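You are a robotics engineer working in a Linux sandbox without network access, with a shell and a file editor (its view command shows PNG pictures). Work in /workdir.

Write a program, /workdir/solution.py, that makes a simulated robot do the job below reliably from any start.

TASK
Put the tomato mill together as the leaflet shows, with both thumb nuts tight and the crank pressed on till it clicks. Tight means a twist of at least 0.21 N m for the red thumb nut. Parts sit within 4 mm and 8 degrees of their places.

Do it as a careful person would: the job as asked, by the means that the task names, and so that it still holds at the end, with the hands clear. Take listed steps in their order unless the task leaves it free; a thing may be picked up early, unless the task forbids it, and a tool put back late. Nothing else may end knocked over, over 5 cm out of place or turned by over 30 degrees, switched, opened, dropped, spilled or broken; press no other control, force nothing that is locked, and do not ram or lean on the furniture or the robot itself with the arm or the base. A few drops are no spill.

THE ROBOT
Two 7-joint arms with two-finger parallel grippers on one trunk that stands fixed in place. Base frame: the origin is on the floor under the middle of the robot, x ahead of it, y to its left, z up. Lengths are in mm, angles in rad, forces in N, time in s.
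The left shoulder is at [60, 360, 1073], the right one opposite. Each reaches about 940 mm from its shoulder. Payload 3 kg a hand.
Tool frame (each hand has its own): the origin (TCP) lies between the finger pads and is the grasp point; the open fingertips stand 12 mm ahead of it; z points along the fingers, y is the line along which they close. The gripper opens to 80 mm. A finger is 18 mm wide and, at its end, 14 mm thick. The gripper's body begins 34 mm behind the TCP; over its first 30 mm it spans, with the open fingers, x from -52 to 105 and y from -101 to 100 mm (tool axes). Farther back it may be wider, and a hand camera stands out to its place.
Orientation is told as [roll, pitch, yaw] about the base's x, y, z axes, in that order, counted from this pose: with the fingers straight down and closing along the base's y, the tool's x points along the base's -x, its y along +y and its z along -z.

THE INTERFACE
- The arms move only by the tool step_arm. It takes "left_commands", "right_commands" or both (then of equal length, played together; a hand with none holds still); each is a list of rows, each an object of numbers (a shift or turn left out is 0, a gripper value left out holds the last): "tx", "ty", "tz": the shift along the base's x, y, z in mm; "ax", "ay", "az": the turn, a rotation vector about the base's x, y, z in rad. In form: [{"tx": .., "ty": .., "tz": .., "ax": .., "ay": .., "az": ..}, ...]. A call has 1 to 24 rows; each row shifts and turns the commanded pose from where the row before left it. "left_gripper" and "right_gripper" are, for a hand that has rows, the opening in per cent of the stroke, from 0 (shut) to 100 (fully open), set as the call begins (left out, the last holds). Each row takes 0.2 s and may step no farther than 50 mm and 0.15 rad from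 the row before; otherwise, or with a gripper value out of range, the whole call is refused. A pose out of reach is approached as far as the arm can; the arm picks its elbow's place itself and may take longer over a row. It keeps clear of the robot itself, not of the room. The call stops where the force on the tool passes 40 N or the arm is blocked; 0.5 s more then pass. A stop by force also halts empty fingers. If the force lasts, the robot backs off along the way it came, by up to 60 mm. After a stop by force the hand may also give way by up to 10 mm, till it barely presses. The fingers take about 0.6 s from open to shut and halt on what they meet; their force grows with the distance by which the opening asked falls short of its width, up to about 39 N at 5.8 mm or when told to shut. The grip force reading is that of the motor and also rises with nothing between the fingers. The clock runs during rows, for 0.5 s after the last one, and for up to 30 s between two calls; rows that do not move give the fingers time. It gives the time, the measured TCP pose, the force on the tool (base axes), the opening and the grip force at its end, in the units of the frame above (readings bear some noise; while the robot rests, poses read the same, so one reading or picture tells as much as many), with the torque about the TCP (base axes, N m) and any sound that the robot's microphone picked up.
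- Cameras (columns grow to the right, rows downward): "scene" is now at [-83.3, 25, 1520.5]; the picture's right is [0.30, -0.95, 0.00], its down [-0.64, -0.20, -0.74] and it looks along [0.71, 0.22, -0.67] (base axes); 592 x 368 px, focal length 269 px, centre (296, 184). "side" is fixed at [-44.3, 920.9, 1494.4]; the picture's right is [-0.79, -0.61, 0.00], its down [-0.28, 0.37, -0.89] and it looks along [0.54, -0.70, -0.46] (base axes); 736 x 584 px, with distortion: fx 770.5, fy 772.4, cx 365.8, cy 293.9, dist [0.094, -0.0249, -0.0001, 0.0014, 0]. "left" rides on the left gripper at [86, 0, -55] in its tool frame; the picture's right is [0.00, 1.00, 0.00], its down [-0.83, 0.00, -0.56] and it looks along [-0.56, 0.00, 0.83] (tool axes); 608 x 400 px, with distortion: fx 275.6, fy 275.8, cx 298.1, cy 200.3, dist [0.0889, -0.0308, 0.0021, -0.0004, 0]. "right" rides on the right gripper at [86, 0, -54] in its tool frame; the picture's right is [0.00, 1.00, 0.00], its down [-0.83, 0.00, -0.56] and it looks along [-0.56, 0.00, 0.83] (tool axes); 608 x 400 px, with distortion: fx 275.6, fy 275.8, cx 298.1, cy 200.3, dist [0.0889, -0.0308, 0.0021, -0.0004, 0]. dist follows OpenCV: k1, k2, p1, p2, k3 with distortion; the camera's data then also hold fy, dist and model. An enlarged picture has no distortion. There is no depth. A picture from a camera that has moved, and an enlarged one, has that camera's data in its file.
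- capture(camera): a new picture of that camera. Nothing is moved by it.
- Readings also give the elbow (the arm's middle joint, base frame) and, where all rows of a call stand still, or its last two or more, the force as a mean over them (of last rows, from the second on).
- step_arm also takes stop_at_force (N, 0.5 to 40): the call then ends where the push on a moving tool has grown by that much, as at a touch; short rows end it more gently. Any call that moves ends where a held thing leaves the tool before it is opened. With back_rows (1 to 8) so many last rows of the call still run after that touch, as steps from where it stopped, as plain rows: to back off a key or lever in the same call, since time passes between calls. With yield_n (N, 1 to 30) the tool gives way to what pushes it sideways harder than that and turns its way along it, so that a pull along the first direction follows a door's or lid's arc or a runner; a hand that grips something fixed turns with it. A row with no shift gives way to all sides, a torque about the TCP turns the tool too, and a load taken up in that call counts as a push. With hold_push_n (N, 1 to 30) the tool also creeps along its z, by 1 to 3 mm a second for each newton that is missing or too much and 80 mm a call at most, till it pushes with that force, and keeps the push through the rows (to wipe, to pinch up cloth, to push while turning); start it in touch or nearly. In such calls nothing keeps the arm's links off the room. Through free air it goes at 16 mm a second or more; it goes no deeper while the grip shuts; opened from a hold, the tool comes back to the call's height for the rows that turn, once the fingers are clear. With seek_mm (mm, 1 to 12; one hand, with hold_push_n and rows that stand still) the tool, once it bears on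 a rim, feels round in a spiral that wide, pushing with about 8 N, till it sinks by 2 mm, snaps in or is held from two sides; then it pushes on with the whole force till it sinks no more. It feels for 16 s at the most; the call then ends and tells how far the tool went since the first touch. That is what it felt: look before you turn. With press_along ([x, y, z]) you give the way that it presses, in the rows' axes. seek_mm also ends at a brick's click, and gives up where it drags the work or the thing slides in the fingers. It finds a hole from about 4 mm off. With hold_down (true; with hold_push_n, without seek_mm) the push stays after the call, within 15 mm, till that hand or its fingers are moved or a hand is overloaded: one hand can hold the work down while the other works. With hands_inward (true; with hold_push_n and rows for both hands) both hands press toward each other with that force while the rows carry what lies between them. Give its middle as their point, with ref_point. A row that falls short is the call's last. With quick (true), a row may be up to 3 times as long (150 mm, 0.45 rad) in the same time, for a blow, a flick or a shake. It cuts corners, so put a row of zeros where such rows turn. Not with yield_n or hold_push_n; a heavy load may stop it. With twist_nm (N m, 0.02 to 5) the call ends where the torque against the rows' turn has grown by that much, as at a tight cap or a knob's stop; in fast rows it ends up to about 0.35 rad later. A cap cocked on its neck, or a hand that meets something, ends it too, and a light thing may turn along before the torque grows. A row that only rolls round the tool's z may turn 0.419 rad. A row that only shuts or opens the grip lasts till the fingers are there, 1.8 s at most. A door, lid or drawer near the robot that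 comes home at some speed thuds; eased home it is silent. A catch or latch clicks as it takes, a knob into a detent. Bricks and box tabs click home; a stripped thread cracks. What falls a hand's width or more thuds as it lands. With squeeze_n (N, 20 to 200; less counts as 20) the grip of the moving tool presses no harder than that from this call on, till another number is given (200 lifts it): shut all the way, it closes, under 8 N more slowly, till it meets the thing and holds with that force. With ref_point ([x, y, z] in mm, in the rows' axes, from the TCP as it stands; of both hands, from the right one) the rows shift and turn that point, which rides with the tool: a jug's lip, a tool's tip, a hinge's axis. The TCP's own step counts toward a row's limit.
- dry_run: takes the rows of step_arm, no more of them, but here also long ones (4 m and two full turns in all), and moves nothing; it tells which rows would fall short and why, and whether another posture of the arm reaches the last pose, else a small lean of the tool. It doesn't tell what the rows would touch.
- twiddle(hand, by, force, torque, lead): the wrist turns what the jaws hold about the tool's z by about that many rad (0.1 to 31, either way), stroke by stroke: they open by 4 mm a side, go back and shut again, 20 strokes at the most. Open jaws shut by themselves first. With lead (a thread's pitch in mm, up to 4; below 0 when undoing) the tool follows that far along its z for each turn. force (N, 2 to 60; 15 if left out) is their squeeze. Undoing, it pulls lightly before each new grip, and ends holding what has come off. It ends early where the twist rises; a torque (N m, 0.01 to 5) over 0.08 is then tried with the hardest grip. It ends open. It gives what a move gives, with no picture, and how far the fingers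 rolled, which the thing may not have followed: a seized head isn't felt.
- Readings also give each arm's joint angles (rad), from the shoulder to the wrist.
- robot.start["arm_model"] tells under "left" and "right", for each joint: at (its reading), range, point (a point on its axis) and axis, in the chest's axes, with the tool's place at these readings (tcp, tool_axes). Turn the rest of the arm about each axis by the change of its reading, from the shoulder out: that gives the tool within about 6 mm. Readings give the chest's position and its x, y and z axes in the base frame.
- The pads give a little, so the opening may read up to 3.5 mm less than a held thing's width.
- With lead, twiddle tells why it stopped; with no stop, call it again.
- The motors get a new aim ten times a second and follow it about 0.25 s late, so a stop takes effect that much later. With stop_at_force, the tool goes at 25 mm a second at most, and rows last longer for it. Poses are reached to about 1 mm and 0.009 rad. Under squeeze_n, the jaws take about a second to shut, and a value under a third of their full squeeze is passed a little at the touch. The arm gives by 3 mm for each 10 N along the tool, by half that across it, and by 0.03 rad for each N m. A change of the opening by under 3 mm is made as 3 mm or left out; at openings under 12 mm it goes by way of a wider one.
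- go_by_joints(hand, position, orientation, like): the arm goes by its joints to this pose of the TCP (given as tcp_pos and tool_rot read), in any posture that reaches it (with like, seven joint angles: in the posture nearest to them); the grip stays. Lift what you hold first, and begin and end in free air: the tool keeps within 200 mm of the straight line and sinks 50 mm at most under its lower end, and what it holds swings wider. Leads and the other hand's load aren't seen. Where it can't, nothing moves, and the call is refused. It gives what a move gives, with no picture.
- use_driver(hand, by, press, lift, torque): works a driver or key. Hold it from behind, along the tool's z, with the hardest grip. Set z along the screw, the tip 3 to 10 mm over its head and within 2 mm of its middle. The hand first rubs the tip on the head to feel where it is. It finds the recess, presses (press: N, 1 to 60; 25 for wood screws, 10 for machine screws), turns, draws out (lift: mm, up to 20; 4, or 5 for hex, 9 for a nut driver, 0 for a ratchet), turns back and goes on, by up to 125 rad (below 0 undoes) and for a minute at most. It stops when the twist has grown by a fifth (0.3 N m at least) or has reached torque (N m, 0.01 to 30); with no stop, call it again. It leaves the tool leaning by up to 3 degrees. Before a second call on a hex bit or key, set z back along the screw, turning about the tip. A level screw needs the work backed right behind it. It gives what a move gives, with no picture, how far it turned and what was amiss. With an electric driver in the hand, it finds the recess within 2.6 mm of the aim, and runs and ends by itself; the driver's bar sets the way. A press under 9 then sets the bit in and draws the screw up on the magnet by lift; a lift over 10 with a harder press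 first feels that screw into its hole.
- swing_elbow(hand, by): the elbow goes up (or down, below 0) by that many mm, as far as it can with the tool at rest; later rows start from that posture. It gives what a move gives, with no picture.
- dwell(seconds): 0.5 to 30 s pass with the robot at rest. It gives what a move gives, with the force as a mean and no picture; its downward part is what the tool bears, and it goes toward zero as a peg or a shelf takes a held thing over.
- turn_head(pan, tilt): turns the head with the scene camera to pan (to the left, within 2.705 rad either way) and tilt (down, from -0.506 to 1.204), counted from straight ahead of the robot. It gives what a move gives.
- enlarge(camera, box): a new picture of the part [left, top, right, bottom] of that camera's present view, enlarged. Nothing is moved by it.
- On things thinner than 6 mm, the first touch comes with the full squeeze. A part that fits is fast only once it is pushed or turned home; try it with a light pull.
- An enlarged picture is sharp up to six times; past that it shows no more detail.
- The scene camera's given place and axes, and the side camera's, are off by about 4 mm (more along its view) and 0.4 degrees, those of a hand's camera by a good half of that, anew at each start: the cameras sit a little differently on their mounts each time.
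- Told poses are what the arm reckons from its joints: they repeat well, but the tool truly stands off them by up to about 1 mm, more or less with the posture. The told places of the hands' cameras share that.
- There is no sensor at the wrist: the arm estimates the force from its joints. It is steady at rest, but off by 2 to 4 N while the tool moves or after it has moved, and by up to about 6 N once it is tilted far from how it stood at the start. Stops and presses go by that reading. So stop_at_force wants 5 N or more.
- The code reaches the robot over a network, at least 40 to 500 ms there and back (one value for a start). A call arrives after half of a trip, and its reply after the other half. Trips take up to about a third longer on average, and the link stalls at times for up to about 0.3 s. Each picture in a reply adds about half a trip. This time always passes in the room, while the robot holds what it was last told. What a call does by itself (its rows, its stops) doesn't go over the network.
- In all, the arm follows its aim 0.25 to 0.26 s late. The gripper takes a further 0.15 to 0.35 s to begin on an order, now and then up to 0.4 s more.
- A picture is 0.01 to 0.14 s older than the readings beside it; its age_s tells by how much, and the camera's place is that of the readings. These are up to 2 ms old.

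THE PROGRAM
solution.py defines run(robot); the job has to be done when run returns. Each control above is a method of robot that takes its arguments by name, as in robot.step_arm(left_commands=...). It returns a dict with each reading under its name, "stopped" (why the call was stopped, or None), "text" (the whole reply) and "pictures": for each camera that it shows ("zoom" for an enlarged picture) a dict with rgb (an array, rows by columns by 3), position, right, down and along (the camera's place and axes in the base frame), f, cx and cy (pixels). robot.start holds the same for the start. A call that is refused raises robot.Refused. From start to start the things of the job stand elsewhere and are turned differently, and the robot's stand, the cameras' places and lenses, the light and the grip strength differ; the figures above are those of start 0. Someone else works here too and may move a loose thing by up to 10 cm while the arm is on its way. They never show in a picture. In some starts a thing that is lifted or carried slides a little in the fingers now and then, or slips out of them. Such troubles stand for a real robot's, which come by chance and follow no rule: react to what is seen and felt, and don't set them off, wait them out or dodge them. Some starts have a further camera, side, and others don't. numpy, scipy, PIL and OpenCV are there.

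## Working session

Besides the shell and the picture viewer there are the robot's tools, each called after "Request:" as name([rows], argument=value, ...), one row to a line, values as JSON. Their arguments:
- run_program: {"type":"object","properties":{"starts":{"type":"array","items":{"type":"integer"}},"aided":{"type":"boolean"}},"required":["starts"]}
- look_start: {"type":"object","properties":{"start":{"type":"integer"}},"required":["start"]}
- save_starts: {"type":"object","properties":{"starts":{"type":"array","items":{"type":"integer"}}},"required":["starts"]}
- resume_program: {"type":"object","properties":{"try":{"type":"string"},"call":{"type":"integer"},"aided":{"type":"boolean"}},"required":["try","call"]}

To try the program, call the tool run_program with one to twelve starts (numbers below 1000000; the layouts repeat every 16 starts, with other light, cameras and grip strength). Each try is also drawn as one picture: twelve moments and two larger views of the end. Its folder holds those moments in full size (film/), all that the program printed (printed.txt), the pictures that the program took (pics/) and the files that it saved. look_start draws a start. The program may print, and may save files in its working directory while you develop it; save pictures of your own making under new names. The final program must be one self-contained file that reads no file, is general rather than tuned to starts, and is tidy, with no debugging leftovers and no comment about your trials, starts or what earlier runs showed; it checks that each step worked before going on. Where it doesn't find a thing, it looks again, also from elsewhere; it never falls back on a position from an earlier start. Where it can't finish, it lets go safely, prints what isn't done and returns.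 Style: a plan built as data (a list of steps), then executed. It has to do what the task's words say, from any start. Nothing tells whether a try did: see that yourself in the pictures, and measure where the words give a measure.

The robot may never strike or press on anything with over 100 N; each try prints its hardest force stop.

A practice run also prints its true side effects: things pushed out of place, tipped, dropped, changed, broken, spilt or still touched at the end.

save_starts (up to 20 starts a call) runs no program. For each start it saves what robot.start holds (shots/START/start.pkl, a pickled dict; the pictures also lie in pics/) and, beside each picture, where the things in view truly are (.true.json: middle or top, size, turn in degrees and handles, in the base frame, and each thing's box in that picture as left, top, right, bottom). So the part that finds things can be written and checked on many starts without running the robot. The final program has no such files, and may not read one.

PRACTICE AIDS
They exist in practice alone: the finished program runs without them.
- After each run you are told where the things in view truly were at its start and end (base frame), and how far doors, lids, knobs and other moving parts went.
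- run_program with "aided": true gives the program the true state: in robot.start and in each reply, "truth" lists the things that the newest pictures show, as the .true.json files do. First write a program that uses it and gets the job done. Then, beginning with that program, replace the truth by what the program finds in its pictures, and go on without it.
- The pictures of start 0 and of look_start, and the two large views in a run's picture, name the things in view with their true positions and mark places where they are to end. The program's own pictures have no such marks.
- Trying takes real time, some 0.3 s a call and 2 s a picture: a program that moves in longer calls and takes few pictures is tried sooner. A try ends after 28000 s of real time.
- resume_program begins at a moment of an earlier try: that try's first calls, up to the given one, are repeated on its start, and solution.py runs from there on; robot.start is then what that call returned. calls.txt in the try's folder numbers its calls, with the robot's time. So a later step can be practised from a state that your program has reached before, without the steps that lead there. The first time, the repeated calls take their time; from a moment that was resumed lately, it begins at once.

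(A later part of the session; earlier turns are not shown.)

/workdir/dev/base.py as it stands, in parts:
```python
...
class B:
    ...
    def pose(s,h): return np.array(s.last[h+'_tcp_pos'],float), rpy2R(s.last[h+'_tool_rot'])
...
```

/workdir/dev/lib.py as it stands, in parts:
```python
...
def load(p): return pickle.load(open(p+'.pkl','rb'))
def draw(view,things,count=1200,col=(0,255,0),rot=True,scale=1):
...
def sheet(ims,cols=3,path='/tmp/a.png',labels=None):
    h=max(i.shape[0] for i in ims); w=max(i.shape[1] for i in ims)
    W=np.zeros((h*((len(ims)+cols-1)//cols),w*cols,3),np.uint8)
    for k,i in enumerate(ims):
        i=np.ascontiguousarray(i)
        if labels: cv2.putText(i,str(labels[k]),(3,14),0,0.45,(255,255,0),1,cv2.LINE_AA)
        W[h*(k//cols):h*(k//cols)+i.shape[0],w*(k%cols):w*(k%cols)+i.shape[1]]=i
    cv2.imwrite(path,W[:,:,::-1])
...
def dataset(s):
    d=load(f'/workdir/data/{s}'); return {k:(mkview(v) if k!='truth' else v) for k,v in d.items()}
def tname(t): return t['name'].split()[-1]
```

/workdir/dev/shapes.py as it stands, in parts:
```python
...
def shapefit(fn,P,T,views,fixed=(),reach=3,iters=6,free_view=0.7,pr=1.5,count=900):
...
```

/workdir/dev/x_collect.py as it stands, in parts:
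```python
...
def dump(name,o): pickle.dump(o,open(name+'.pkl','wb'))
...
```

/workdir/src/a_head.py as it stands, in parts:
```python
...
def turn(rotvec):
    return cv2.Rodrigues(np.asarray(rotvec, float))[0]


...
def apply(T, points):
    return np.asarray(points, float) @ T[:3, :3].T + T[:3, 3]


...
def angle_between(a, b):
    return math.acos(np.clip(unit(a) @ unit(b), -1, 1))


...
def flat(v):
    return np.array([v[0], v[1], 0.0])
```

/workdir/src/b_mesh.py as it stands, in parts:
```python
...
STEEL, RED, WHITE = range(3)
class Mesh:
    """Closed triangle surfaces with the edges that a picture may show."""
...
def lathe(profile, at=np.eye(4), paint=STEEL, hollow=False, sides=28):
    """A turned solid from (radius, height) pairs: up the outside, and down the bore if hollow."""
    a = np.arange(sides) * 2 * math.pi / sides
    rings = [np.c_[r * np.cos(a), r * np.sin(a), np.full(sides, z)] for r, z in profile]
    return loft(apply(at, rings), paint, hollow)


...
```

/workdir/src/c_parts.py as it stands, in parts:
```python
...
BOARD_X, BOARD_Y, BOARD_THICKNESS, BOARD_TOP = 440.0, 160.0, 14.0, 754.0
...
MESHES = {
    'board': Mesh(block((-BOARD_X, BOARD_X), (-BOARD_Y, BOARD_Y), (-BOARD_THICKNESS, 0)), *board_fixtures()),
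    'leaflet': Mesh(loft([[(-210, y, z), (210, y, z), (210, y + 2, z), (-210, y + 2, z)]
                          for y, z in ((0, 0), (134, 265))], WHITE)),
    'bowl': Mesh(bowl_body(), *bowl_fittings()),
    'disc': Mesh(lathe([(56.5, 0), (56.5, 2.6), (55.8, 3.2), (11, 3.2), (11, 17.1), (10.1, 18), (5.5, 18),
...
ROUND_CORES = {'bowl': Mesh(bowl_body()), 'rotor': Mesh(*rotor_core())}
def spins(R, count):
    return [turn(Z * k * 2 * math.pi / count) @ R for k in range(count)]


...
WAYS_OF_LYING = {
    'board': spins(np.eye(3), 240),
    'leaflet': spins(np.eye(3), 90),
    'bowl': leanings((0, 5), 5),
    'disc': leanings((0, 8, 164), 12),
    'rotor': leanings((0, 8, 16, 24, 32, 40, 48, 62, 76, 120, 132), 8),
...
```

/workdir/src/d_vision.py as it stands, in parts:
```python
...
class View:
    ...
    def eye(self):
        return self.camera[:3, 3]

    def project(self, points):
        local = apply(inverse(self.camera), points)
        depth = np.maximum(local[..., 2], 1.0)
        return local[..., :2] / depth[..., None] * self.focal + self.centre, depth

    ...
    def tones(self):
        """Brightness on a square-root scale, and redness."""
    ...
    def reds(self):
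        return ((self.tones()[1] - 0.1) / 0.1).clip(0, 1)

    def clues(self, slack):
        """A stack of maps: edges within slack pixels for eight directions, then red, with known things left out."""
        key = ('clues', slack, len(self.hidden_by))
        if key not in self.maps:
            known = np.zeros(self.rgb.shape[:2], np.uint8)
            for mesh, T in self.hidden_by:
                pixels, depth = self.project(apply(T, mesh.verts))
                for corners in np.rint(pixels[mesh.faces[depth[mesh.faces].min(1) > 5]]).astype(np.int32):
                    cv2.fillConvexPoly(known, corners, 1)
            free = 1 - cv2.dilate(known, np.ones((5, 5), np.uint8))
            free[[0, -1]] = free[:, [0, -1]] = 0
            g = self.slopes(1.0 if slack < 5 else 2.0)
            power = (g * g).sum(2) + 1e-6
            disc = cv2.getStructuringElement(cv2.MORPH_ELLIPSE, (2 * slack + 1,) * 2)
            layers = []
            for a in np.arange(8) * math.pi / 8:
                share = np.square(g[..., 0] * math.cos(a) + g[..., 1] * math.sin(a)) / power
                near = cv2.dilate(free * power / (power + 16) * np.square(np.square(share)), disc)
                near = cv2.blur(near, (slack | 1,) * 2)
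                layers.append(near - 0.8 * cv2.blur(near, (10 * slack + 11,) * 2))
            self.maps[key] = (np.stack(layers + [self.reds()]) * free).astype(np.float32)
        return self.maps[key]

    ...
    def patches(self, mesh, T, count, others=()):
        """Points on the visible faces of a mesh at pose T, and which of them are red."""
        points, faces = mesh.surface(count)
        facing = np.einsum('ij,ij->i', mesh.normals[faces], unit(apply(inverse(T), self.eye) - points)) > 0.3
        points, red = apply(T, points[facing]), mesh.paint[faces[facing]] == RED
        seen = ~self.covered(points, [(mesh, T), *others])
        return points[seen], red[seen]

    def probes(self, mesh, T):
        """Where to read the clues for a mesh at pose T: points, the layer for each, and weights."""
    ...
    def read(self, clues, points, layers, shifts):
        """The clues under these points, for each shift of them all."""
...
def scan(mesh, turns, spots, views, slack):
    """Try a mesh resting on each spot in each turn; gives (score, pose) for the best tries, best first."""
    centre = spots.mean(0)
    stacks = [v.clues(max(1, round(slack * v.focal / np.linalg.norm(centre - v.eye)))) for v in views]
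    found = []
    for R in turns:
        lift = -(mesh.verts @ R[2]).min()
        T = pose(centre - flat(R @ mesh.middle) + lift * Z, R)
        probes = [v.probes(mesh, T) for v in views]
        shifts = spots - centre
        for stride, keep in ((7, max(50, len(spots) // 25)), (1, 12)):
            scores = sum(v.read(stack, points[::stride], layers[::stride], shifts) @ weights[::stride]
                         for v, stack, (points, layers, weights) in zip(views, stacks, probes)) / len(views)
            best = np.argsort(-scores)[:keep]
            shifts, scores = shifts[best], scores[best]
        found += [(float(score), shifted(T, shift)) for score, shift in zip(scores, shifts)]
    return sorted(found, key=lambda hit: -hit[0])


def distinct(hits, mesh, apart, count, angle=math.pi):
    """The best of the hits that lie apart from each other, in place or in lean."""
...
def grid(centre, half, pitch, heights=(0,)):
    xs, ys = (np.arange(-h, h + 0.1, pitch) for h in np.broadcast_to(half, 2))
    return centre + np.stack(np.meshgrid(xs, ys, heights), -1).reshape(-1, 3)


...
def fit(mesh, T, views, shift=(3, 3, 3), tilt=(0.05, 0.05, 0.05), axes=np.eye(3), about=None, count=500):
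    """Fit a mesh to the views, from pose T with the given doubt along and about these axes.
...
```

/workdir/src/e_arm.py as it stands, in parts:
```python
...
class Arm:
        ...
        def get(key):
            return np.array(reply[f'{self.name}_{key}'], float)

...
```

```bash
cd /workdir && python3 - <<'EOF'
s=open('src/d_vision.py').read()
s=s.replace('''    def clues(self, slack):
        """A stack of maps: edges within slack pixels for eight directions, then red, with known things left out."""
        key = ('clues', slack, len(self.hidden_by))
''','''    def clues(self, within, place):
        """A stack of maps that leave known things out: edges nearby for eight directions, then red."""
        slack = max(1, round(within * self.focal / np.linalg.norm(place - self.eye)))
        key = ('clues', slack, len(self.hidden_by))
''')
s=s.replace("""    stacks = [v.clues(max(1, round(slack * v.focal / np.linalg.norm(centre - v.eye)))) for v in views]
""","""    stacks = [v.clues(slack, centre) for v in views]
""")
s=s.replace("lift = -(mesh.verts @ R[2]).min()","lift = max(-(mesh.verts @ R[2]).min(), 0.0)")
s=s.rstrip('\n')+'''


def colours_agree(mesh, T, views):
    """The share of the mesh's red faces that look red, or of its other faces that don't, whichever is less."""
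    shares = [1.0]
    for view in views:
        points, red = view.patches(mesh, T, 200, view.hidden_by)
        pixels = view.project(points)[0]
        inside = view.inside(pixels)
        u, v = np.rint(pixels[inside]).astype(int).T
        right = (view.reds()[v, u] > 0.5) == red[inside]
        shares += [right[part].mean() for part in (red[inside], ~red[inside]) if part.sum() > 12]
    return min(shares)


def best_spin(mesh, T, views):
    """Pose T turned about its own z to where the views bear the mesh out best."""
    def merit(R):
        return sum(float(v.read(v.clues(3.0, T[:3, 3]), points, layers, np.zeros((1, 3)))[0] @ weights)
                   for v in views for points, layers, weights in [v.probes(mesh, T @ pose(R=R))])

    return T @ pose(R=max(spins(np.eye(3), 120), key=merit))


def identify(kind, place, views):
    """The pose of a thing that lies near a place, from close views, and how sure it is."""
    mesh = MESHES[kind]
    core = ROUND_CORES.get(kind, mesh)
    spots = grid(flat(place), 18, 2.4, BOARD_TOP + np.arange(-15, 13, 3))
    hits = distinct(scan(core, WAYS_OF_LYING[kind], spots, views, 1.8), core, 5, 5, 0.25)
    lean = min(0.15, 5 / core.radius)
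    tries = [fit(core, T, views, (1.5,) * 3, (lean,) * 3, count=300) for _, T in hits]
    T = max(tries, key=lambda attempt: attempt[1] * colours_agree(core, attempt[0], views))[0]
    if core is not mesh:
        T = best_spin(mesh, T, views)
    T, sure = fit(mesh, T, views, (1,) * 3, (lean / 2,) * 3)
    return T, sure * colours_agree(mesh, T, views)


'''
open('src/d_vision.py','w').write(s)
EOF
cd dev && cat > t8.py <<'EOF'
from lib import *
out={}
for s in map(int,sys.argv[2:]):
    d=dataset(s); rng=np.random.default_rng(s)
    for t in d['truth']:
        k=tname(t); key=f"{k}_{int(t['centre'][0])}_"
        if key+'0' not in d or (sys.argv[1]!='all' and k not in sys.argv[1]): continue
        V=[d[key+'0'],d[key+'1']]; c=np.array(t['centre'],float); t0=time.time(); p=c.copy()
        if k=='bowl': p+=turn(Z*math.radians(t['yaw']))@Y*30
        T,sc=identify(k,p+rng.uniform(-10,10,3),V)
        e=apply(T,MESHES[k].middle)-c; tilt=math.degrees(angle_between(T[:3,2],Z)); yaw=math.degrees(math.atan2(T[1,0],T[0,0]))
        print(s,k.ljust(6),f"{sc:.2f} col {colours_agree(MESHES[k],T,V):.2f}",e.round(1),f"tilt {tilt:.1f}/{t['tilt']}",f"yaw {yaw:.1f}/{t['yaw']}" if k in('bowl','bar','crank','rotor') else '',f'{time.time()-t0:.1f}s')
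        out[s,key]=T
pickle.dump(out,open(f'/tmp/fit{sys.argv[2]}.pkl','wb'))
EOF
export OMP_NUM_THREADS=1 OPENBLAS_NUM_THREADS=1; python3 t8.py all 0 1 2 3 4 5 6 7 > /tmp/o1 & python3 t8.py all 8 9 10 11 12 13 14 15 > /tmp/o2; wait; cat /tmp/o1 /tmp/o2 | sort -s -k2,2
```

```text
0 bar    0.72 col 1.00 [ 0.5 -0.3  1.3] tilt 1.2/0 yaw 90.2/-90.0 0.5s
1 bar    0.74 col 1.00 [0.1 0.9 0.3] tilt 1.3/0 yaw 90.3/-90.0 0.4s
2 bar    0.78 col 1.00 [1.  0.1 1.4] tilt 1.2/0 yaw 90.0/-90.0 0.5s
3 bar    0.75 col 1.00 [0.6 0.4 0.7] tilt 0.9/0 yaw 89.9/-90.0 0.5s
4 bar    0.79 col 1.00 [-0.8  1.3 -0.7] tilt 1.8/0 yaw 90.2/-90.0 0.5s
5 bar    0.78 col 1.00 [ 0.2 -0.7 -0.1] tilt 2.2/0 yaw 90.2/-90.0 0.4s
6 bar    0.76 col 1.00 [0.2 0.5 0.9] tilt 0.8/0 yaw 90.1/-90.0 0.4s
7 bar    0.75 col 1.00 [ 0.3 -0.3 -0.5] tilt 1.9/0 yaw 89.3/-91.0 0.5s
8 bar    0.78 col 1.00 [ 0.9 -0.2  1.3] tilt 0.9/0 yaw 90.1/-90.0 0.5s
9 bar    0.77 col 1.00 [ 1.8 -0.9  0.9] tilt 1.9/0 yaw 89.4/-90.0 0.4s
10 bar    0.79 col 1.00 [0.5 0.  1.8] tilt 0.2/0 yaw 91.6/-88.0 0.5s
11 bar    0.74 col 1.00 [0.8 0.  0.5] tilt 1.1/0 yaw 89.1/-91.0 0.5s
12 bar    0.80 col 1.00 [0.5 0.1 2.7] tilt 1.0/0 yaw 89.6/-90.0 0.5s
13 bar    0.77 col 1.00 [0.5 0.1 1.6] tilt 0.1/0 yaw 90.0/-90.0 0.4s
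14 bar    0.77 col 1.00 [  5.3  -0.9 -13.4] tilt 9.8/0 yaw 91.1/-89.0 0.4s
15 bar    0.80 col 1.00 [0.7 0.  1.2] tilt 0.2/0 yaw 89.9/-90.0 0.4s
0 bowl   0.59 col 1.00 [-0.3  0.7  3.4] tilt 1.3/0 yaw -93.0/-90.0 0.9s
1 bowl   0.62 col 1.00 [-0.8  1.6  1.5] tilt 0.4/0 yaw -93.4/-90.0 0.9s
2 bowl   0.56 col 1.00 [-0.2  2.7  2. ] tilt 0.3/0 yaw -99.0/-90.0 0.8s
3 bowl   0.71 col 1.00 [ 0.  -0.7  3. ] tilt 0.4/0 yaw -90.1/-90.0 0.8s
4 bowl   0.76 col 0.98 [-0.2  0.6  1.7] tilt 0.1/0 yaw -90.1/-90.0 0.8s
5 bowl   0.62 col 1.00 [ 4.4  0.2 -0.2] tilt 5.1/5 yaw 168.8/177.0 0.8s
6 bowl   0.77 col 1.00 [-0.3  0.6  2. ] tilt 0.2/0 yaw -89.9/-90.0 0.8s
7 bowl   0.67 col 1.00 [-1.3 -1.7  2.9] tilt 0.6/0 yaw -90.8/-91.0 0.8s
8 bowl   0.57 col 1.00 [-0.5  2.8  1.3] tilt 0.5/0 yaw -98.1/-90.0 0.9s
9 bowl   0.73 col 0.98 [ 0.5 -0.6  2.6] tilt 0.1/0 yaw 175.2/175.0 0.9s
10 bowl   0.75 col 1.00 [-0.8 -0.4  2.5] tilt 0.4/0 yaw -88.4/-88.0 0.8s
11 bowl   0.64 col 1.00 [-0.5 -0.7  4.1] tilt 0.8/0 yaw -90.8/-91.0 0.9s
12 bowl   0.66 col 1.00 [-0.4 -1.5  3.1] tilt 0.7/0 yaw -90.5/-90.0 0.8s
13 bowl   0.79 col 1.00 [-1.  -0.8  2.8] tilt 0.3/0 yaw -89.9/-90.0 0.8s
14 bowl   0.66 col 1.00 [-0.4 -1.8  3.5] tilt 0.3/0 yaw -89.0/-89.0 0.8s
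15 bowl   0.77 col 1.00 [-0.5  0.3  0.6] tilt 0.5/0 yaw 92.3/92.0 0.8s
0 bush   0.60 col 1.00 [ 0.1 -0.   2.5] tilt 0.3/0  0.6s
1 bush   0.72 col 1.00 [-0.5  0.4  1.3] tilt 0.6/0  0.6s
2 bush   0.80 col 1.00 [-0.  -0.7  2. ] tilt 0.2/0  0.6s
3 bush   0.66 col 1.00 [-0.4  0.3  3.1] tilt 0.2/0  0.6s
4 bush   0.56 col 1.00 [-0.4  0.8  1.7] tilt 0.3/0  0.5s
5 bush   0.66 col 1.00 [ 1.3 -0.4 -1.1] tilt 1.0/0  0.5s
6 bush   0.53 col 1.00 [-0.9  0.8  3. ] tilt 0.1/0  0.5s
7 bush   0.84 col 1.00 [-0.5  0.3  2.8] tilt 0.2/0  0.5s
8 bush   0.54 col 1.00 [-2.2 -0.6  2.4] tilt 0.4/0  0.6s
9 bush   0.70 col 1.00 [-0.8 -0.1  3.7] tilt 0.1/0  0.5s
10 bush   0.61 col 1.00 [-1.7  0.2  3.8] tilt 0.1/0  0.6s
11 bush   0.66 col 1.00 [-1.8  0.   5.2] tilt 1.0/0  0.6s
12 bush   0.58 col 1.00 [-0.8 -0.4  2.4] tilt 0.1/0  0.5s
13 bush   0.52 col 1.00 [-0.7 -0.3  3.3] tilt 179.0/180  0.6s
14 bush   0.70 col 1.00 [-1.  -0.3  4.4] tilt 0.5/0  0.5s
15 bush   0.49 col 1.00 [-1.1 -0.7  3.1] tilt 179.6/180  0.6s
0 crank  0.61 col 0.96 [ 0.4  0.2 -0.3] tilt 83.7/82 yaw 93.6/93.0 1.0s
1 crank  0.59 col 0.96 [-0.2  0.8 -0.5] tilt 83.7/82 yaw -102.0/-102.0 0.9s
2 crank  0.69 col 0.96 [1.1 0.2 1.4] tilt 96.7/97 yaw -164.8/-165.0 0.9s
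3 crank  0.63 col 0.96 [ 1.8  1.3 -3.5] tilt 80.8/82 yaw 111.4/109.0 0.9s
4 crank  0.66 col 0.95 [-2.2  0.9 -1. ] tilt 84.1/82 yaw -113.4/-114.0 0.9s
5 crank  0.66 col 0.92 [ 0.  -0.7 -0.7] tilt 82.5/82 yaw 36.7/37.0 0.9s
6 crank  0.50 col 0.93 [ 1.2 -0.6 -1.2] tilt 91.7/103 yaw -133.8/-134.0 0.9s
7 crank  0.69 col 0.93 [ 0.3 -0.4 -2.1] tilt 84.0/82 yaw -151.4/-151.0 0.8s
8 crank  0.69 col 0.98 [ 0.2 -0.4  0.6] tilt 81.5/82 yaw -54.6/-55.0 1.0s
9 crank  0.77 col 0.96 [ 1.4 -0.8 -0.1] tilt 82.1/82 yaw -36.2/-36.0 0.9s
10 crank  0.64 col 0.92 [0.8 0.1 0.3] tilt 84.7/82 yaw 43.4/43.0 0.9s
11 crank  0.72 col 0.97 [ 0.7  0.2 -1.4] tilt 82.3/82 yaw 155.5/155.0 0.9s
12 crank  0.64 col 0.96 [ 1.3  0.7 -1.2] tilt 81.7/82 yaw -176.4/-177.0 0.9s
13 crank  0.70 col 0.98 [-0.4 -0.6  1. ] tilt 81.8/82 yaw -53.9/-54.0 0.9s
14 crank  0.55 col 0.92 [-0.5 -0.5  0.9] tilt 83.9/82 yaw 25.9/26.0 0.9s
15 crank  0.64 col 0.88 [ 0.8 -0.6  0.9] tilt 82.4/82 yaw 41.4/41.0 0.9s
0 disc   0.76 col 1.00 [  1.2  -0.1 -14.8] tilt 178.1/0  0.4s
1 disc   0.80 col 1.00 [  0.2  -0.1 -15.6] tilt 177.7/0  0.4s
2 disc   0.76 col 1.00 [  0.6  -1.2 -14.6] tilt 177.6/0  0.4s
3 disc   0.74 col 1.00 [  0.1   1.8 -13.2] tilt 175.9/0  0.4s
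4 disc   0.65 col 1.00 [1.1 1.3 0.2] tilt 0.6/0  0.4s
5 disc   0.87 col 1.00 [  0.6   0.5 -16.9] tilt 179.1/0  0.4s
6 disc   0.65 col 1.00 [ 1.7  0.6 -0.3] tilt 0.1/0  0.4s
7 disc   0.64 col 1.00 [ 1.1 -0.2  0.7] tilt 1.2/0  0.4s
8 disc   0.66 col 1.00 [ 0.  -0.7 -0.1] tilt 1.0/0  0.4s
9 disc   0.73 col 1.00 [  0.8  -1.  -13.8] tilt 178.0/0  0.4s
10 disc   0.66 col 1.00 [-0.7 -0.3  1.6] tilt 1.3/0  0.4s
11 disc   0.72 col 1.00 [ 1.  -2.2  0.6] tilt 0.7/0  0.4s
12 disc   0.67 col 1.00 [  0.3   0.2 -14.3] tilt 178.4/0  0.4s
13 disc   0.70 col 1.00 [ 0.6 -0.3  0.8] tilt 0.9/0  0.4s
14 disc   0.70 col 1.00 [  0.9  -0.4 -12.9] tilt 177.2/0  0.4s
15 disc   0.67 col 1.00 [ 0.3  1.4 -1.3] tilt 0.6/0  0.4s
0 nut    0.53 col 0.97 [0.4 0.3 0.7] tilt 4.0/0  0.5s
0 nut    0.55 col 0.97 [0.4 0.3 0.9] tilt 4.1/0  0.5s
1 nut    0.49 col 0.95 [ 0.4  0.7 -1. ] tilt 6.7/0  0.5s
1 nut    0.51 col 0.95 [ 0.4  1.5 -1.7] tilt 1.1/0  0.5s
2 nut    0.53 col 0.95 [ 1.1 -0.1  0.7] tilt 4.5/0  0.5s
2 nut    0.55 col 0.95 [1. 0. 1.] tilt 3.0/0  0.5s
3 nut    0.52 col 0.94 [0.6 0.4 0. ] tilt 3.0/0  0.5s
3 nut    0.54 col 0.93 [ 0.3  0.5 -0. ] tilt 3.3/0  0.5s
4 nut    0.55 col 0.97 [-1.5  0.9 -0. ] tilt 3.9/0  0.5s
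4 nut    0.52 col 0.89 [-2.4  0.1  1.8] tilt 91.3/90  0.5s
5 nut    0.49 col 0.88 [-0.5  0.4  0. ] tilt 4.1/0  0.5s
5 nut    0.54 col 0.90 [-0.6  0.  -0. ] tilt 4.1/0  0.5s
6 nut    0.55 col 0.95 [-0.8  0.5  1.7] tilt 4.6/0  0.5s
6 nut    0.50 col 0.97 [0.1 0.6 0.7] tilt 3.2/0  0.5s
7 nut    0.52 col 0.95 [-0.4 -0.6 -0.8] tilt 2.7/0  0.5s
7 nut    0.58 col 0.95 [-0.   0.2 -1.3] tilt 2.2/0  0.5s
8 nut    0.50 col 0.90 [0.2 0.2 1.3] tilt 4.0/0  0.5s
8 nut    0.49 col 0.94 [ 0.5 -0.1  0.9] tilt 3.0/0  0.6s
9 nut    0.58 col 0.91 [ 1.5 -0.8 -0.4] tilt 2.5/0  0.5s
9 nut    0.58 col 0.92 [ 1.1 -1.1  0.8] tilt 3.8/0  0.5s
10 nut    0.39 col 0.70 [0.7 0.1 0.8] tilt 3.7/0  0.5s
10 nut    0.52 col 0.92 [-0.3  0.7  2.3] tilt 4.9/0  0.5s
11 nut    0.55 col 0.93 [ 0.7  0.5 -1.2] tilt 3.4/0  0.5s
11 nut    0.57 col 0.92 [ 0.   0.3 -0.2] tilt 3.7/0  0.5s
12 nut    0.47 col 0.90 [ 1.   1.1 -1.5] tilt 27.2/35  0.5s
12 nut    0.50 col 0.95 [0.8 0.4 0.6] tilt 3.5/0  0.5s
13 nut    0.50 col 0.90 [-0.4 -0.2  1.7] tilt 4.3/0  0.5s
13 nut    0.47 col 0.92 [0.2 0.1 1.2] tilt 3.7/0  0.5s
14 nut    0.46 col 0.93 [-1.1  0.3  1.6] tilt 4.1/0  0.5s
14 nut    0.51 col 0.97 [-0.1  0.4  1.3] tilt 3.3/0  0.5s
15 nut    0.49 col 0.89 [ 0.6 -0.2  0.9] tilt 4.3/0  0.5s
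15 nut    0.48 col 0.94 [ 0.6 -0.4  1. ] tilt 7.2/0  0.5s
0 rotor  0.67 col 1.00 [-0.6  0.1  2.1] tilt 36.8/37 yaw 167.5/167.0 1.5s
1 rotor  0.72 col 1.00 [-0.4  0.4  0.6] tilt 25.1/25 yaw 99.9/99.0 1.4s
2 rotor  0.73 col 1.00 [-0.1 -0.9  2.3] tilt 9.6/10 yaw 2.0/2.0 1.5s
3 rotor  0.71 col 1.00 [-0.1  0.3  4. ] tilt 27.2/27 yaw -158.6/-160.0 1.5s
4 rotor  0.75 col 1.00 [0.3 0.5 1.7] tilt 23.3/23 yaw 5.0/5.0 1.4s
5 rotor  0.79 col 1.00 [ 1.  -0.2 -0.5] tilt 23.1/23 yaw 160.4/160.0 1.4s
6 rotor  0.64 col 1.00 [0.2 0.4 3. ] tilt 0.5/0 yaw 43.0/42.0 1.4s
7 rotor  0.68 col 1.00 [-0.3  0.3  4.4] tilt 41.8/41 yaw 110.3/110.0 1.4s
8 rotor  0.64 col 1.00 [-0.3 -0.7  2.2] tilt 31.8/31 yaw 76.3/76.0 1.5s
9 rotor  0.86 col 1.00 [-0.7  0.2  3.2] tilt 16.0/16 yaw -22.9/-23.0 1.4s
10 rotor  0.75 col 1.00 [-0.5  0.7  3.3] tilt 25.3/25 yaw -124.2/-125.0 1.5s
11 rotor  0.61 col 1.00 [ 0.3 -1.   5.1] tilt 24.1/23 yaw 85.5/85.0 1.5s
12 rotor  0.69 col 1.00 [-1.6 -0.8  3. ] tilt 25.0/25 yaw -107.9/-108.0 1.4s
13 rotor  0.73 col 1.00 [ 0.8 -0.   3.1] tilt 34.1/34 yaw -161.2/-162.0 1.4s
14 rotor  0.74 col 1.00 [-1.1  1.4  4.4] tilt 20.6/21 yaw -43.7/-44.0 1.4s
15 rotor  0.65 col 1.00 [-0.6 -0.   1.1] tilt 25.0/25 yaw 49.1/49.0 1.4s
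0 spring 0.61 col 1.00 [-0.8  0.2  0.3] tilt 0.9/0  0.5s
1 spring 0.72 col 1.00 [-0.1  0.2  0.4] tilt 0.6/0  0.5s
2 spring 0.63 col 1.00 [-0.  -1.   1.8] tilt 1.7/0  0.6s
3 spring 0.61 col 1.00 [-0.2  0.6  2.3] tilt 1.3/0  0.6s
4 spring 0.52 col 1.00 [-0.1  0.9  1.1] tilt 1.1/0  0.5s
5 spring 0.66 col 1.00 [ 1.2  0.2 -1. ] tilt 1.5/0  0.5s
6 spring 0.59 col 1.00 [-0.2  0.7  0.6] tilt 0.6/0  0.5s
7 spring 0.55 col 1.00 [-0.8 -0.2  2.9] tilt 1.1/0  0.5s
8 spring 0.60 col 1.00 [-1.  -1.1 -0.1] tilt 0.6/0  0.6s
9 spring 0.62 col 1.00 [ 0.3 -0.8  2.2] tilt 0.8/0  0.5s
10 spring 0.61 col 1.00 [-0.4  0.5  2.3] tilt 2.2/0  0.6s
11 spring 0.55 col 1.00 [-0.8 -0.5  3.7] tilt 1.4/0  0.6s
12 spring 0.54 col 1.00 [-0.3  0.7  0. ] tilt 0.8/0  0.5s
13 spring 0.56 col 1.00 [ 1.4 -1.1 -1.1] tilt 0.7/0  0.5s
14 spring 0.54 col 1.00 [-0.7 -0.8  2.8] tilt 2.7/0  0.5s
15 spring 0.58 col 1.00 [-0.2 -0.3 -1.4] tilt 0.5/0  0.5s
```

```bash
cd /workdir/dev && python3 -c "
from lib import *
F={**pickle.load(open('/tmp/fit0.pkl','rb')),**pickle.load(open('/tmp/fit8.pkl','rb'))}
ims=[];lab=[]
for s,pre,j in [(10,'nut_507',0),(10,'nut_507',1),(15,'nut_577',0),(12,'nut_324',1),(6,'crank',0),(9,'spring',0),(2,'bowl',0),(14,'bar',0),(8,'bush',1)]:
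    d=dataset(s); key=[k for (ss,k) in F if ss==s and k.startswith(pre)][0]
    ims.append(draw(d[key+str(j)],[(MESHES[key.split('_')[0]],F[s,key])],count=500)); lab.append(f'{s} {key}')
sheet(ims,3,labels=lab)
for s in range(16):
    d=dataset(s); r=[]
    for (ss,k),T in F.items():
        if ss==s and k[:3] in('nut','bus'):
            v=d[k+'0']; p,red=v.patches(MESHES[k.split('_')[0]],T,400); u=np.rint(v.project(p)[0]).astype(int); x=v.tones()[1][u[:,1],u[:,0]]
            r.append(f'{k[:3]} {np.percentile(x[red] if red.any() else x,[10,50,90])}')
    print(s,*r)
"
```

```text
0 bus [-0.    0.    0.03] nut [0.27 0.35 0.4 ] nut [0.24 0.35 0.4 ]
1 bus [0.01 0.01 0.03] nut [0.31 0.34 0.39] nut [0.3  0.35 0.42]
2 bus [-0.    0.    0.03] nut [0.32 0.4  0.41] nut [0.33 0.39 0.42]
3 bus [-0.01 -0.    0.04] nut [0.25 0.29 0.41] nut [0.28 0.33 0.4 ]
4 bus [0.   0.01 0.02] nut [0.24 0.32 0.39] nut [0.27 0.32 0.39]
5 bus [0.01 0.01 0.02] nut [0.29 0.37 0.4 ] nut [0.3  0.37 0.42]
6 bus [-0.    0.    0.03] nut [0.23 0.32 0.38] nut [0.22 0.32 0.37]
7 bus [0.01 0.01 0.02] nut [0.25 0.37 0.4 ] nut [0.27 0.36 0.42]
8 bus [-0.    0.01  0.02] nut [0.27 0.33 0.42] nut [0.29 0.35 0.42]
9 bus [0.01 0.01 0.02] nut [0.33 0.37 0.43] nut [0.29 0.36 0.43]
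10 bus [0.   0.01 0.01] nut [0.25 0.33 0.41] nut [0.31 0.37 0.42]
11 bus [0.   0.01 0.02] nut [0.28 0.32 0.39] nut [0.28 0.31 0.4 ]
12 bus [0.01 0.01 0.02] nut [0.34 0.35 0.36] nut [0.28 0.37 0.42]
13 bus [-0.  0.  0.] nut [0.26 0.4  0.41] nut [0.23 0.36 0.39]
14 bus [-0.    0.    0.03] nut [0.21 0.36 0.38] nut [0.28 0.35 0.41]
15 bus [-0.    0.    0.01] nut [0.27 0.3  0.42] nut [0.3  0.32 0.39]
```

View /tmp/a.png

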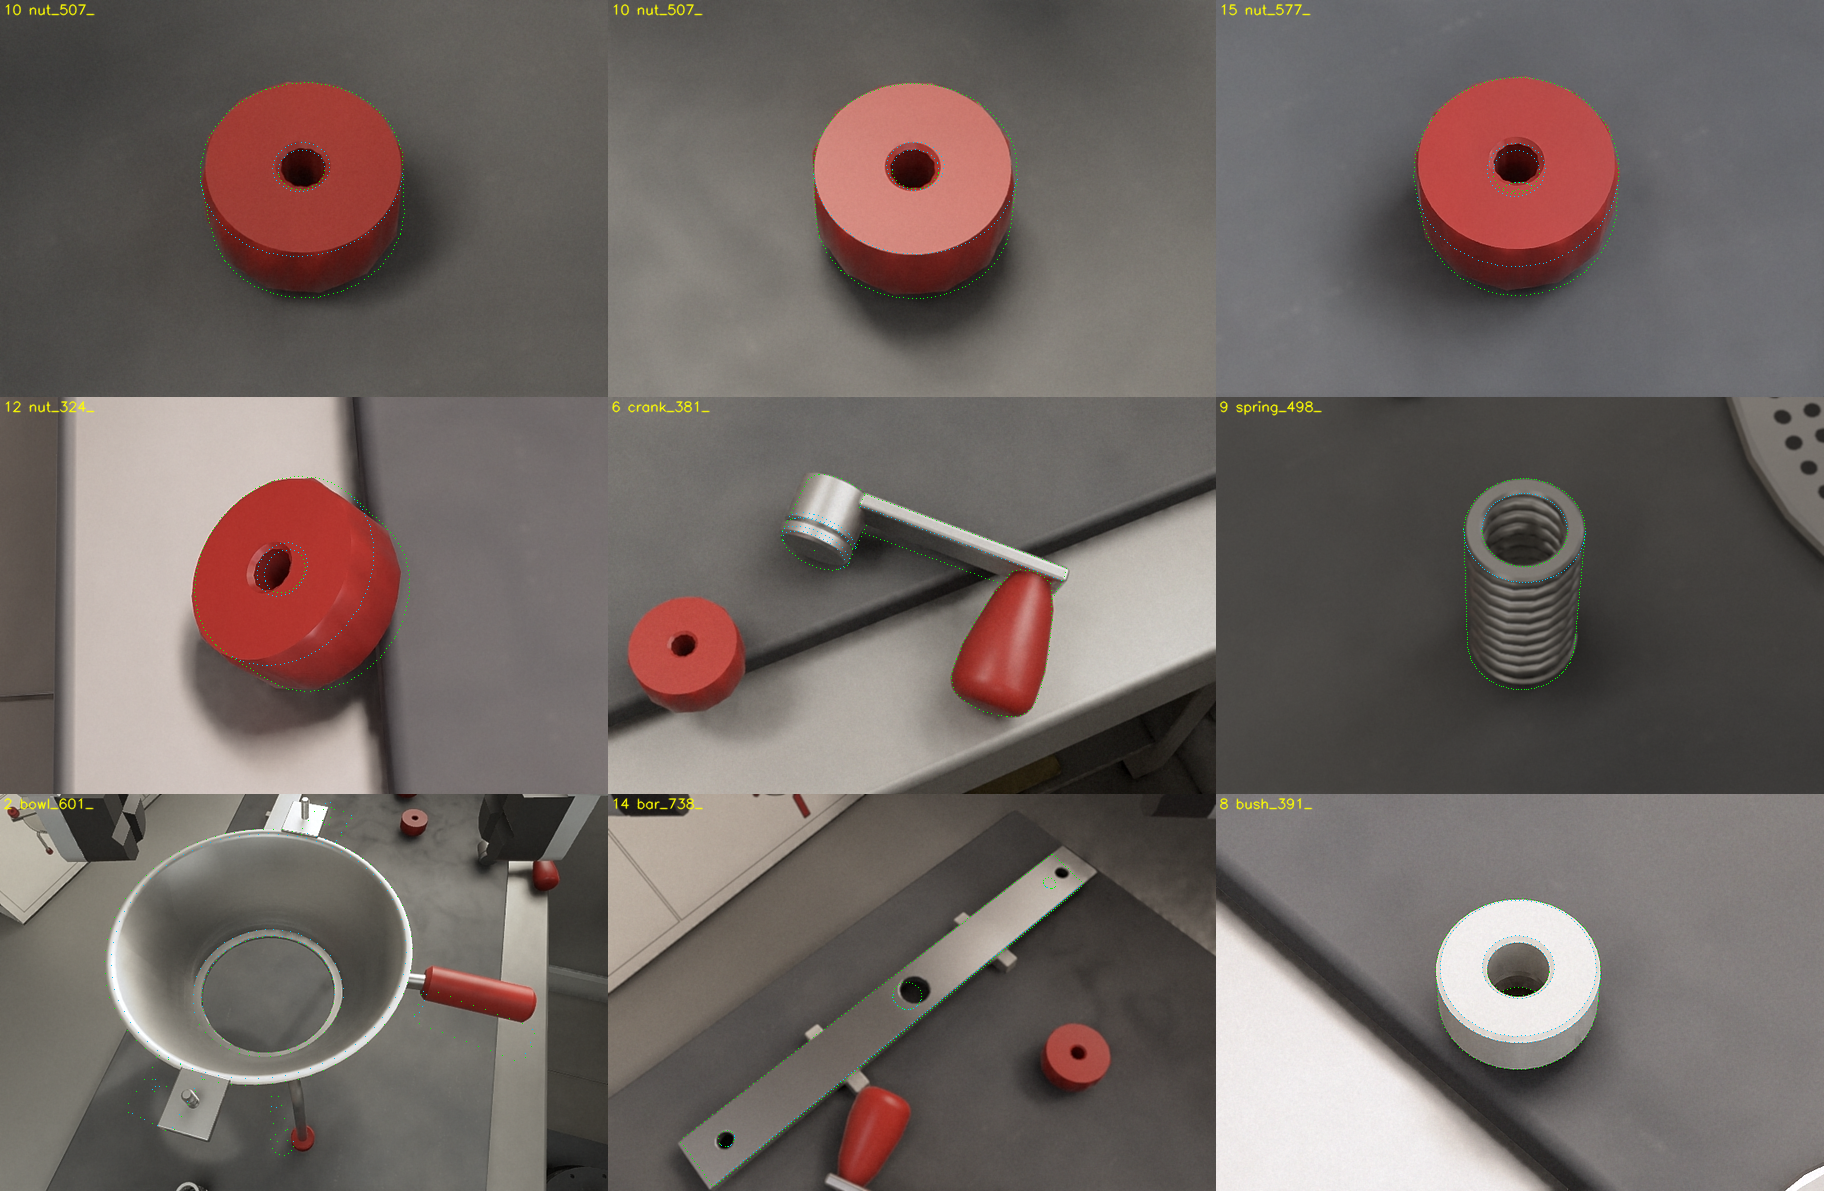

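```bash
cd /workdir/dev && sed -n 1,45p shapes.py; python3 -c "
from lib import *
d=dataset(4); e=dataset(12)
sheet([cv2.resize(draw(v,[])[50:350,150:450],None,fx=2,fy=2,interpolation=cv2.INTER_CUBIC) for v in (d['nut_518_1'],d['nut_518_0'],e['nut_324_0'])],3)"
```

```text
from lib import *
def m_rotor(p):
    a=np.radians(np.linspace(0,p['span'],13)); z=np.linspace(p['z0'],p['z1'],13); t=p['t']
    rings=[[(r*math.cos(q),r*math.sin(q),h+dz) for r,dz in ((p['ri'],0),(p['ri'],t),(p['ro'],t),(p['ro'],0))] for q,h in zip(a,z)]
    return [lathe([(p['rp']-1,0),(p['rp'],1),(p['rp'],p['h0'])]),
      lathe([(p['rh'],p['h0']),(p['rh'],p['h1']-p['c']),(p['rh']-p['c'],p['h1'])]),
      lathe([(p['rs'],p['h1']),(p['rs'],p['top']-p['ct']),(p['rs']-p['ct'],p['top'])]),loft(rings)]
P_rotor=dict(span=330,z0=-0.5,z1=27,t=2,ri=11.5,ro=50.5,rp=3.8,h0=12,h1=30,rh=12,c=1,rs=4,top=99,ct=1)
def m_crank(p):
    k=pose((p['kx'],0,0))
    return [lathe([(p['rh'],0),(p['rh'],p['g0']),(p['rh']-.8,p['g0']+.8),(p['rh'],p['g0']+1.6),(p['rh'],p['hh']-1),(p['rh']-1,p['hh']),(4.2,p['hh']-0.01),(4.2,14),(4.2,1),(p['rc'],0)][:6]+[(0.01,p['hh']),(0.01,14),(p['rb'],14),(p['rb'],1),(p['rc'],0)],hollow=True),
      block((p['a0'],p['a1']),(-p['w'],p['w']),(p['b0'],p['b1'])),
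      lathe([(p['k0'],p['b1']),(p['k1'],15),(p['k2'],27),(p['k3'],36),(p['k4'],p['kt']-4),(p['k5'],p['kt']-1.2),(p['k6'],p['kt'])],k,RED)]
P_crank=dict(kx=62,rh=11,g0=15,hh=20,rb=4.2,rc=5.2,a0=7.5,a1=70,w=8,b0=0.2,b1=5,k0=6.5,k1=9.8,k2=11.8,k3=12.5,k4=12.2,k5=10.8,k6=8.5,kt=45)
def m_bowl(p):
    s=[lathe([(p['r0'],p['z0']),(p['r1'],p['z1']),(p['r2'],p['z2']),(p['r3'],p['z3']),(p['r4'],p['z4']),(p['r5'],p['z1']),(p['r6'],p['zs']),(p['r7'],p['zs']),(p['r7'],p['z0'])],hollow=True,sides=64)]
    for k in (-1,1):
        s+=[block(sorted((k*p['e0'],k*p['e1'])),(-p['ew'],p['ew']),(p['ez0'],p['ez1'])),lathe([(p['sr'],p['ez1']),(p['sr'],p['st']-1),(p['sr']-1,p['st'])],pose((k*p['sx'],0,0)),sides=16)]
    s.append(lathe([(p['hr']-2,0),(p['hr'],2),(p['hr'],p['hl']-2),(p['hr']-2,p['hl'])],pose((0,-p['hy'],p['hz']),swing(Z,-Y)),RED))
    for a in (90,210,330):
        d=np.array([math.cos(math.radians(a)),math.sin(math.radians(a)),0])
        s+=[lathe([(p['fr'],0),(p['fr'],p['fh'])],pose(d*p['fx']),RED),rod(d*p['fx']+Z*p['fh'],d*p['kx']+Z*p['kz'],4)]
    return s
P_bowl=dict(r0=61,z0=60,r1=61,z1=75,r2=95,z2=133,r3=93,z3=134.2,r4=91.5,z4=133,r5=58.5,r6=58,zs=63,r7=52,e0=93.5,e1=126,ew=13.2,ez0=130,ez1=134.4,sr=3,st=151,sx=110,hr=12,hl=65,hy=105,hz=122,fr=9,fh=13,fx=105,kx=97,kz=90)
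def ring(ro,ri,z0,z1,c,ci): return [(ro-c,z0),(ro,z0+c),(ro,z1-c),(ro-c,z1),(ri+ci,z1),(ri,z1-ci),(ri,z0+ci),(ri+ci,z0)]
def m_bush(p):
    return [lathe([(p['rs']-p['c'],0),(p['rs'],p['c']),(p['rs'],p['h0']),(p['ro']-p['c'],p['h0']),(p['ro'],p['h0']+p['c']),(p['ro'],p['h1']-p['c']),(p['ro']-p['c'],p['h1']),(p['ri']+p['ci'],p['h1']),(p['ri'],p['h1']-p['ci']),(p['ri'],p['ci']),(p['ri']+p['ci'],0)],paint=WHITE,hollow=True)]
P_bush=dict(rs=7,c=.8,h0=4.5,ro=12,h1=15,ri=4.5,ci=.8)
def m_nut(p): return [lathe([(p['ro'],0),(p['ro'],p['h']),(p['ri']+p['ci'],p['h']),(p['ri'],p['h']-p['ci']),(p['ri'],p['ci']),(p['ri']+p['ci'],0)],paint=RED,hollow=True)]
P_nut=dict(ro=15,h=17,ri=3.3,ci=1)
def m_spring(p): return [lathe([(p['ro'],0),(p['ro'],p['h']),(p['ri'],p['h']),(p['ri'],0)],hollow=True)]
P_spring=dict(ro=8.5,h=34,ri=6.2)
def m_disc(p): return [lathe([(p['R'],0),(p['R'],p['t']-.6),(p['R']-.6,p['t']),(p['rh'],p['t']),(p['rh'],p['h']-p['c']),(p['rh']-p['c'],p['h']),(p['ri']+p['ci'],p['h']),(p['ri'],p['h']-p['ci']),(p['ri'],0)],hollow=True,sides=40)]
P_disc=dict(R=56.5,t=3,rh=11,h=18,c=1,ri=4.5,ci=1)
def hole(x,r,z0,z1): return lathe([(r+.01,z0),(r+.01,z1+.01),(r,z1+.01),(r,z0)],pose((x,0,0)),hollow=True)
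def m_bar(p): return [block((-p['l'],p['l']),(-p['w'],p['w']),(0,p['t']))]+[lathe([(r,p['t']-.1),(r,p['t']+.02)],pose((x,0,0))) for x,r in((-p['x'],p['r']),(0,p['rc']),(p['x'],p['r']))]
P_bar=dict(l=126,w=13,t=5,x=110,r=3.7,rc=7.5)
def shapefit(fn,P,T,views,fixed=(),reach=3,iters=6,free_view=0.7,pr=1.5,count=900):
    P=dict(P); keys=[k for k in P if k not in fixed]; P0=dict(P); nv=len(views); offs=np.zeros((nv,3)); he=np.zeros(3)
    base=[v.camera.copy() for v in views]
    for it in range(iters):
        mesh=Mesh(*fn(P)); dV=[]
        for k in keys:
            Q=dict(P);Q[k]+=0.01; dV.append((np.concatenate([s[0] for s in fn(Q)])-mesh.verts)/0.01)
        dV=np.array(dV); c=apply(T,mesh.middle); terms=[]
```

View /tmp/a.png

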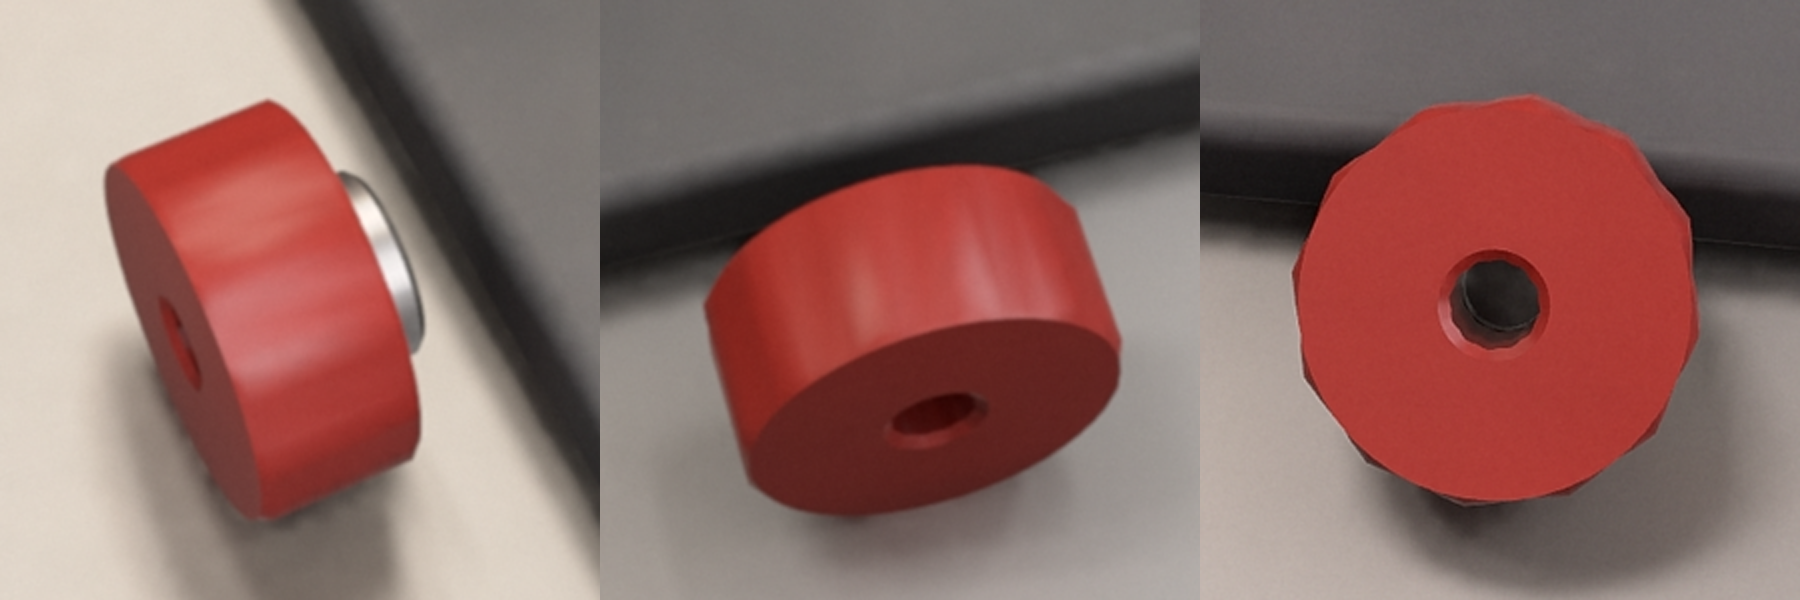

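```bash
cd /workdir/dev && sed -n 46,70p shapes.py; cat > t9.py <<'EOF'
from shapes import *
F={**pickle.load(open('/tmp/fit0.pkl','rb')),**pickle.load(open('/tmp/fit8.pkl','rb'))}
def m_nut(p): return [lathe([(p['rb']-.7,0),(p['rb'],.7),(p['rb'],p['z0']),(3.4,p['z0']),(3.4,.8),(4.2,0)],hollow=True),lathe([(p['rt'],p['z0']),(p['ro'],p['z0']+1),(p['ro'],16),(p['rt'],17),(p['rc'],17),(p['ri'],16.2),(p['ri'],p['z0'])],paint=RED,hollow=True)]
P=dict(rb=7.8,z0=4,rt=14.2,ro=14.6,rc=4.1,ri=3.3)
for s,key in [(0,'nut_667_'),(2,'nut_547_'),(4,'nut_518_'),(9,'nut_529_'),(12,'nut_504_'),(10,'nut_507_')]:
    d=dataset(s); V=[d[key+'0'],d[key+'1']]; T=F[s,key]
    if s!=4: T=pose(T[:3,3])
    T,sc=fit(Mesh(*m_nut(P)),T,V,(2,2,2),(.01,.01,.01)); print(sc)
    r=shapefit(m_nut,P,T,V,reach=1.2)
EOF
python3 t9.py
```

```text
        A=mesh.verts[mesh.edges[:,0]];Bv=mesh.verts[mesh.edges[:,1]]-A
        for i,v in enumerate(views):
            v.camera=shifted(base[i],offs[i]+base[i][:3,:3]@he)
            t=edge_terms(v,mesh,T,c,reach*0.6**it,count)
            if not t: continue
            pts=apply(inverse(T),v.outline(mesh,T,count)[0])
            s=(((pts[:,None]-A)*Bv).sum(2)/(Bv*Bv).sum(1)).clip(0,1); d=np.linalg.norm(A+s[...,None]*Bv-pts[:,None],axis=2); e=d.argmin(1); s=s[np.arange(len(e)),e][None,:,None]
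            dp=(dV[:,mesh.edges[e,0]]*(1-s)+dV[:,mesh.edges[e,1]]*s)@T[:3,:3].T
            pull=t['jac'][:,:3]; Jv=np.zeros((len(e),3*nv)); Jv[:,3*i:3*i+3]=-pull
            t['jac']=np.c_[t['jac'],np.einsum('kij,ij->ik',dp,pull),Jv,-pull@base[i][:3,:3]]; terms.append(t)
        sig=np.r_[[5]*3,[.1]*3,[pr]*len(keys),[free_view]*3*nv,[2]*3]
        rest=np.r_[np.zeros(6),[P0[k]-P[k] for k in keys],-offs.ravel(),-he]
        st=settle(terms,np.diag(sig**-2.)*3,rest,np.zeros(len(sig)),(.4,.3,.3,.2,.2,.15,.1,.1,.06,.03,0,0,0) if it<3 else (.1,.05,0,0,0))
        T=nudged(T,st[:6],c); n=len(keys)
        for k,d in zip(keys,st[6:]): P[k]+=d
        offs+=st[6+n:-3].reshape(-1,3); he+=st[-3:]
    for i,v in enumerate(views): v.camera=shifted(base[i],offs[i]+base[i][:3,:3]@he)
    mesh=Mesh(*fn(P))
    print({k:round(float(x),2) for k,x in P.items()}); print(' score',round(float(support(terms,st[None])[0]),2),'he',he,'mid',apply(T,mesh.middle),'axis',T[:3,2],'x',T[:3,0],'size',np.ptp(mesh.verts,axis=0))
    return P,T,mesh
def TT(c,yaw,mid=(0,0,0),R=np.eye(3)):
    R=turn(Z*math.radians(yaw))@R; return pose(np.array(c)-R@np.array(mid,float),R)
0.5983072704358445
{'rb': 7.8, 'z0': 3.93, 'rt': 14.42, 'ro': 14.64, 'rc': 4.05, 'ri': 3.24}
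 score 0.86 he [-0.43  0.08  0.04] mid [ 667.26 -287.42  763.1 ] axis [ 0. -0.  1.] x [ 1.  0. -0.] size [29.28 29.28 17.  ]
0.6112058252814679
{'rb': 7.8, 'z0': 3.96, 'rt': 14.45, 'ro': 14.69, 'rc': 4.05, 'ri': 3.21}
 score 0.86 he [-0.48  0.07  0.04] mid [ 547.92 -296.28  763.75] axis [0. 0. 1.] x [ 1.    0.01 -0.  ] size [29.39 29.39 17.  ]
0.6715093224546255
{'rb': 7.42, 'z0': 4.01, 'rt': 14.22, 'ro': 14.58, 'rc': 4.01, 'ri': 3.23}
 score 0.89 he [-0.46  0.6   0.33] mid [ 516.32 -152.18  756.23] axis [-1.    0.01  0.  ] x [-0.   -0.2  -0.98] size [29.16 29.16 17.  ]
0.6892442407810108
{'rb': 7.8, 'z0': 3.81, 'rt': 14.48, 'ro': 14.68, 'rc': 4.07, 'ri': 3.24}
 score 0.85 he [0.1  0.1  0.05] mid [ 530.38 -339.56  762.55] axis [-0.  0.  1.] x [ 1.   -0.03  0.  ] size [29.36 29.36 17.  ]
0.5636854464316834
{'rb': 7.8, 'z0': 3.69, 'rt': 14.42, 'ro': 14.46, 'rc': 4.06, 'ri': 3.26}
 score 0.84 he [-0.53  0.06  0.02] mid [ 504.77 -334.23  762.94] axis [-0.  0.  1.] x [ 1.   -0.03  0.  ] size [28.92 28.92 17.  ]
0.7335943460598522
{'rb': 7.8, 'z0': 3.9, 'rt': 14.35, 'ro': 14.57, 'rc': 4.03, 'ri': 3.23}
 score 0.85 he [-0.26  0.05  0.02] mid [ 507.76 -203.89  763.84] axis [ 0. -0.  1.] x [ 1.   -0.01 -0.  ] size [29.15 29.15 17.  ]
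```

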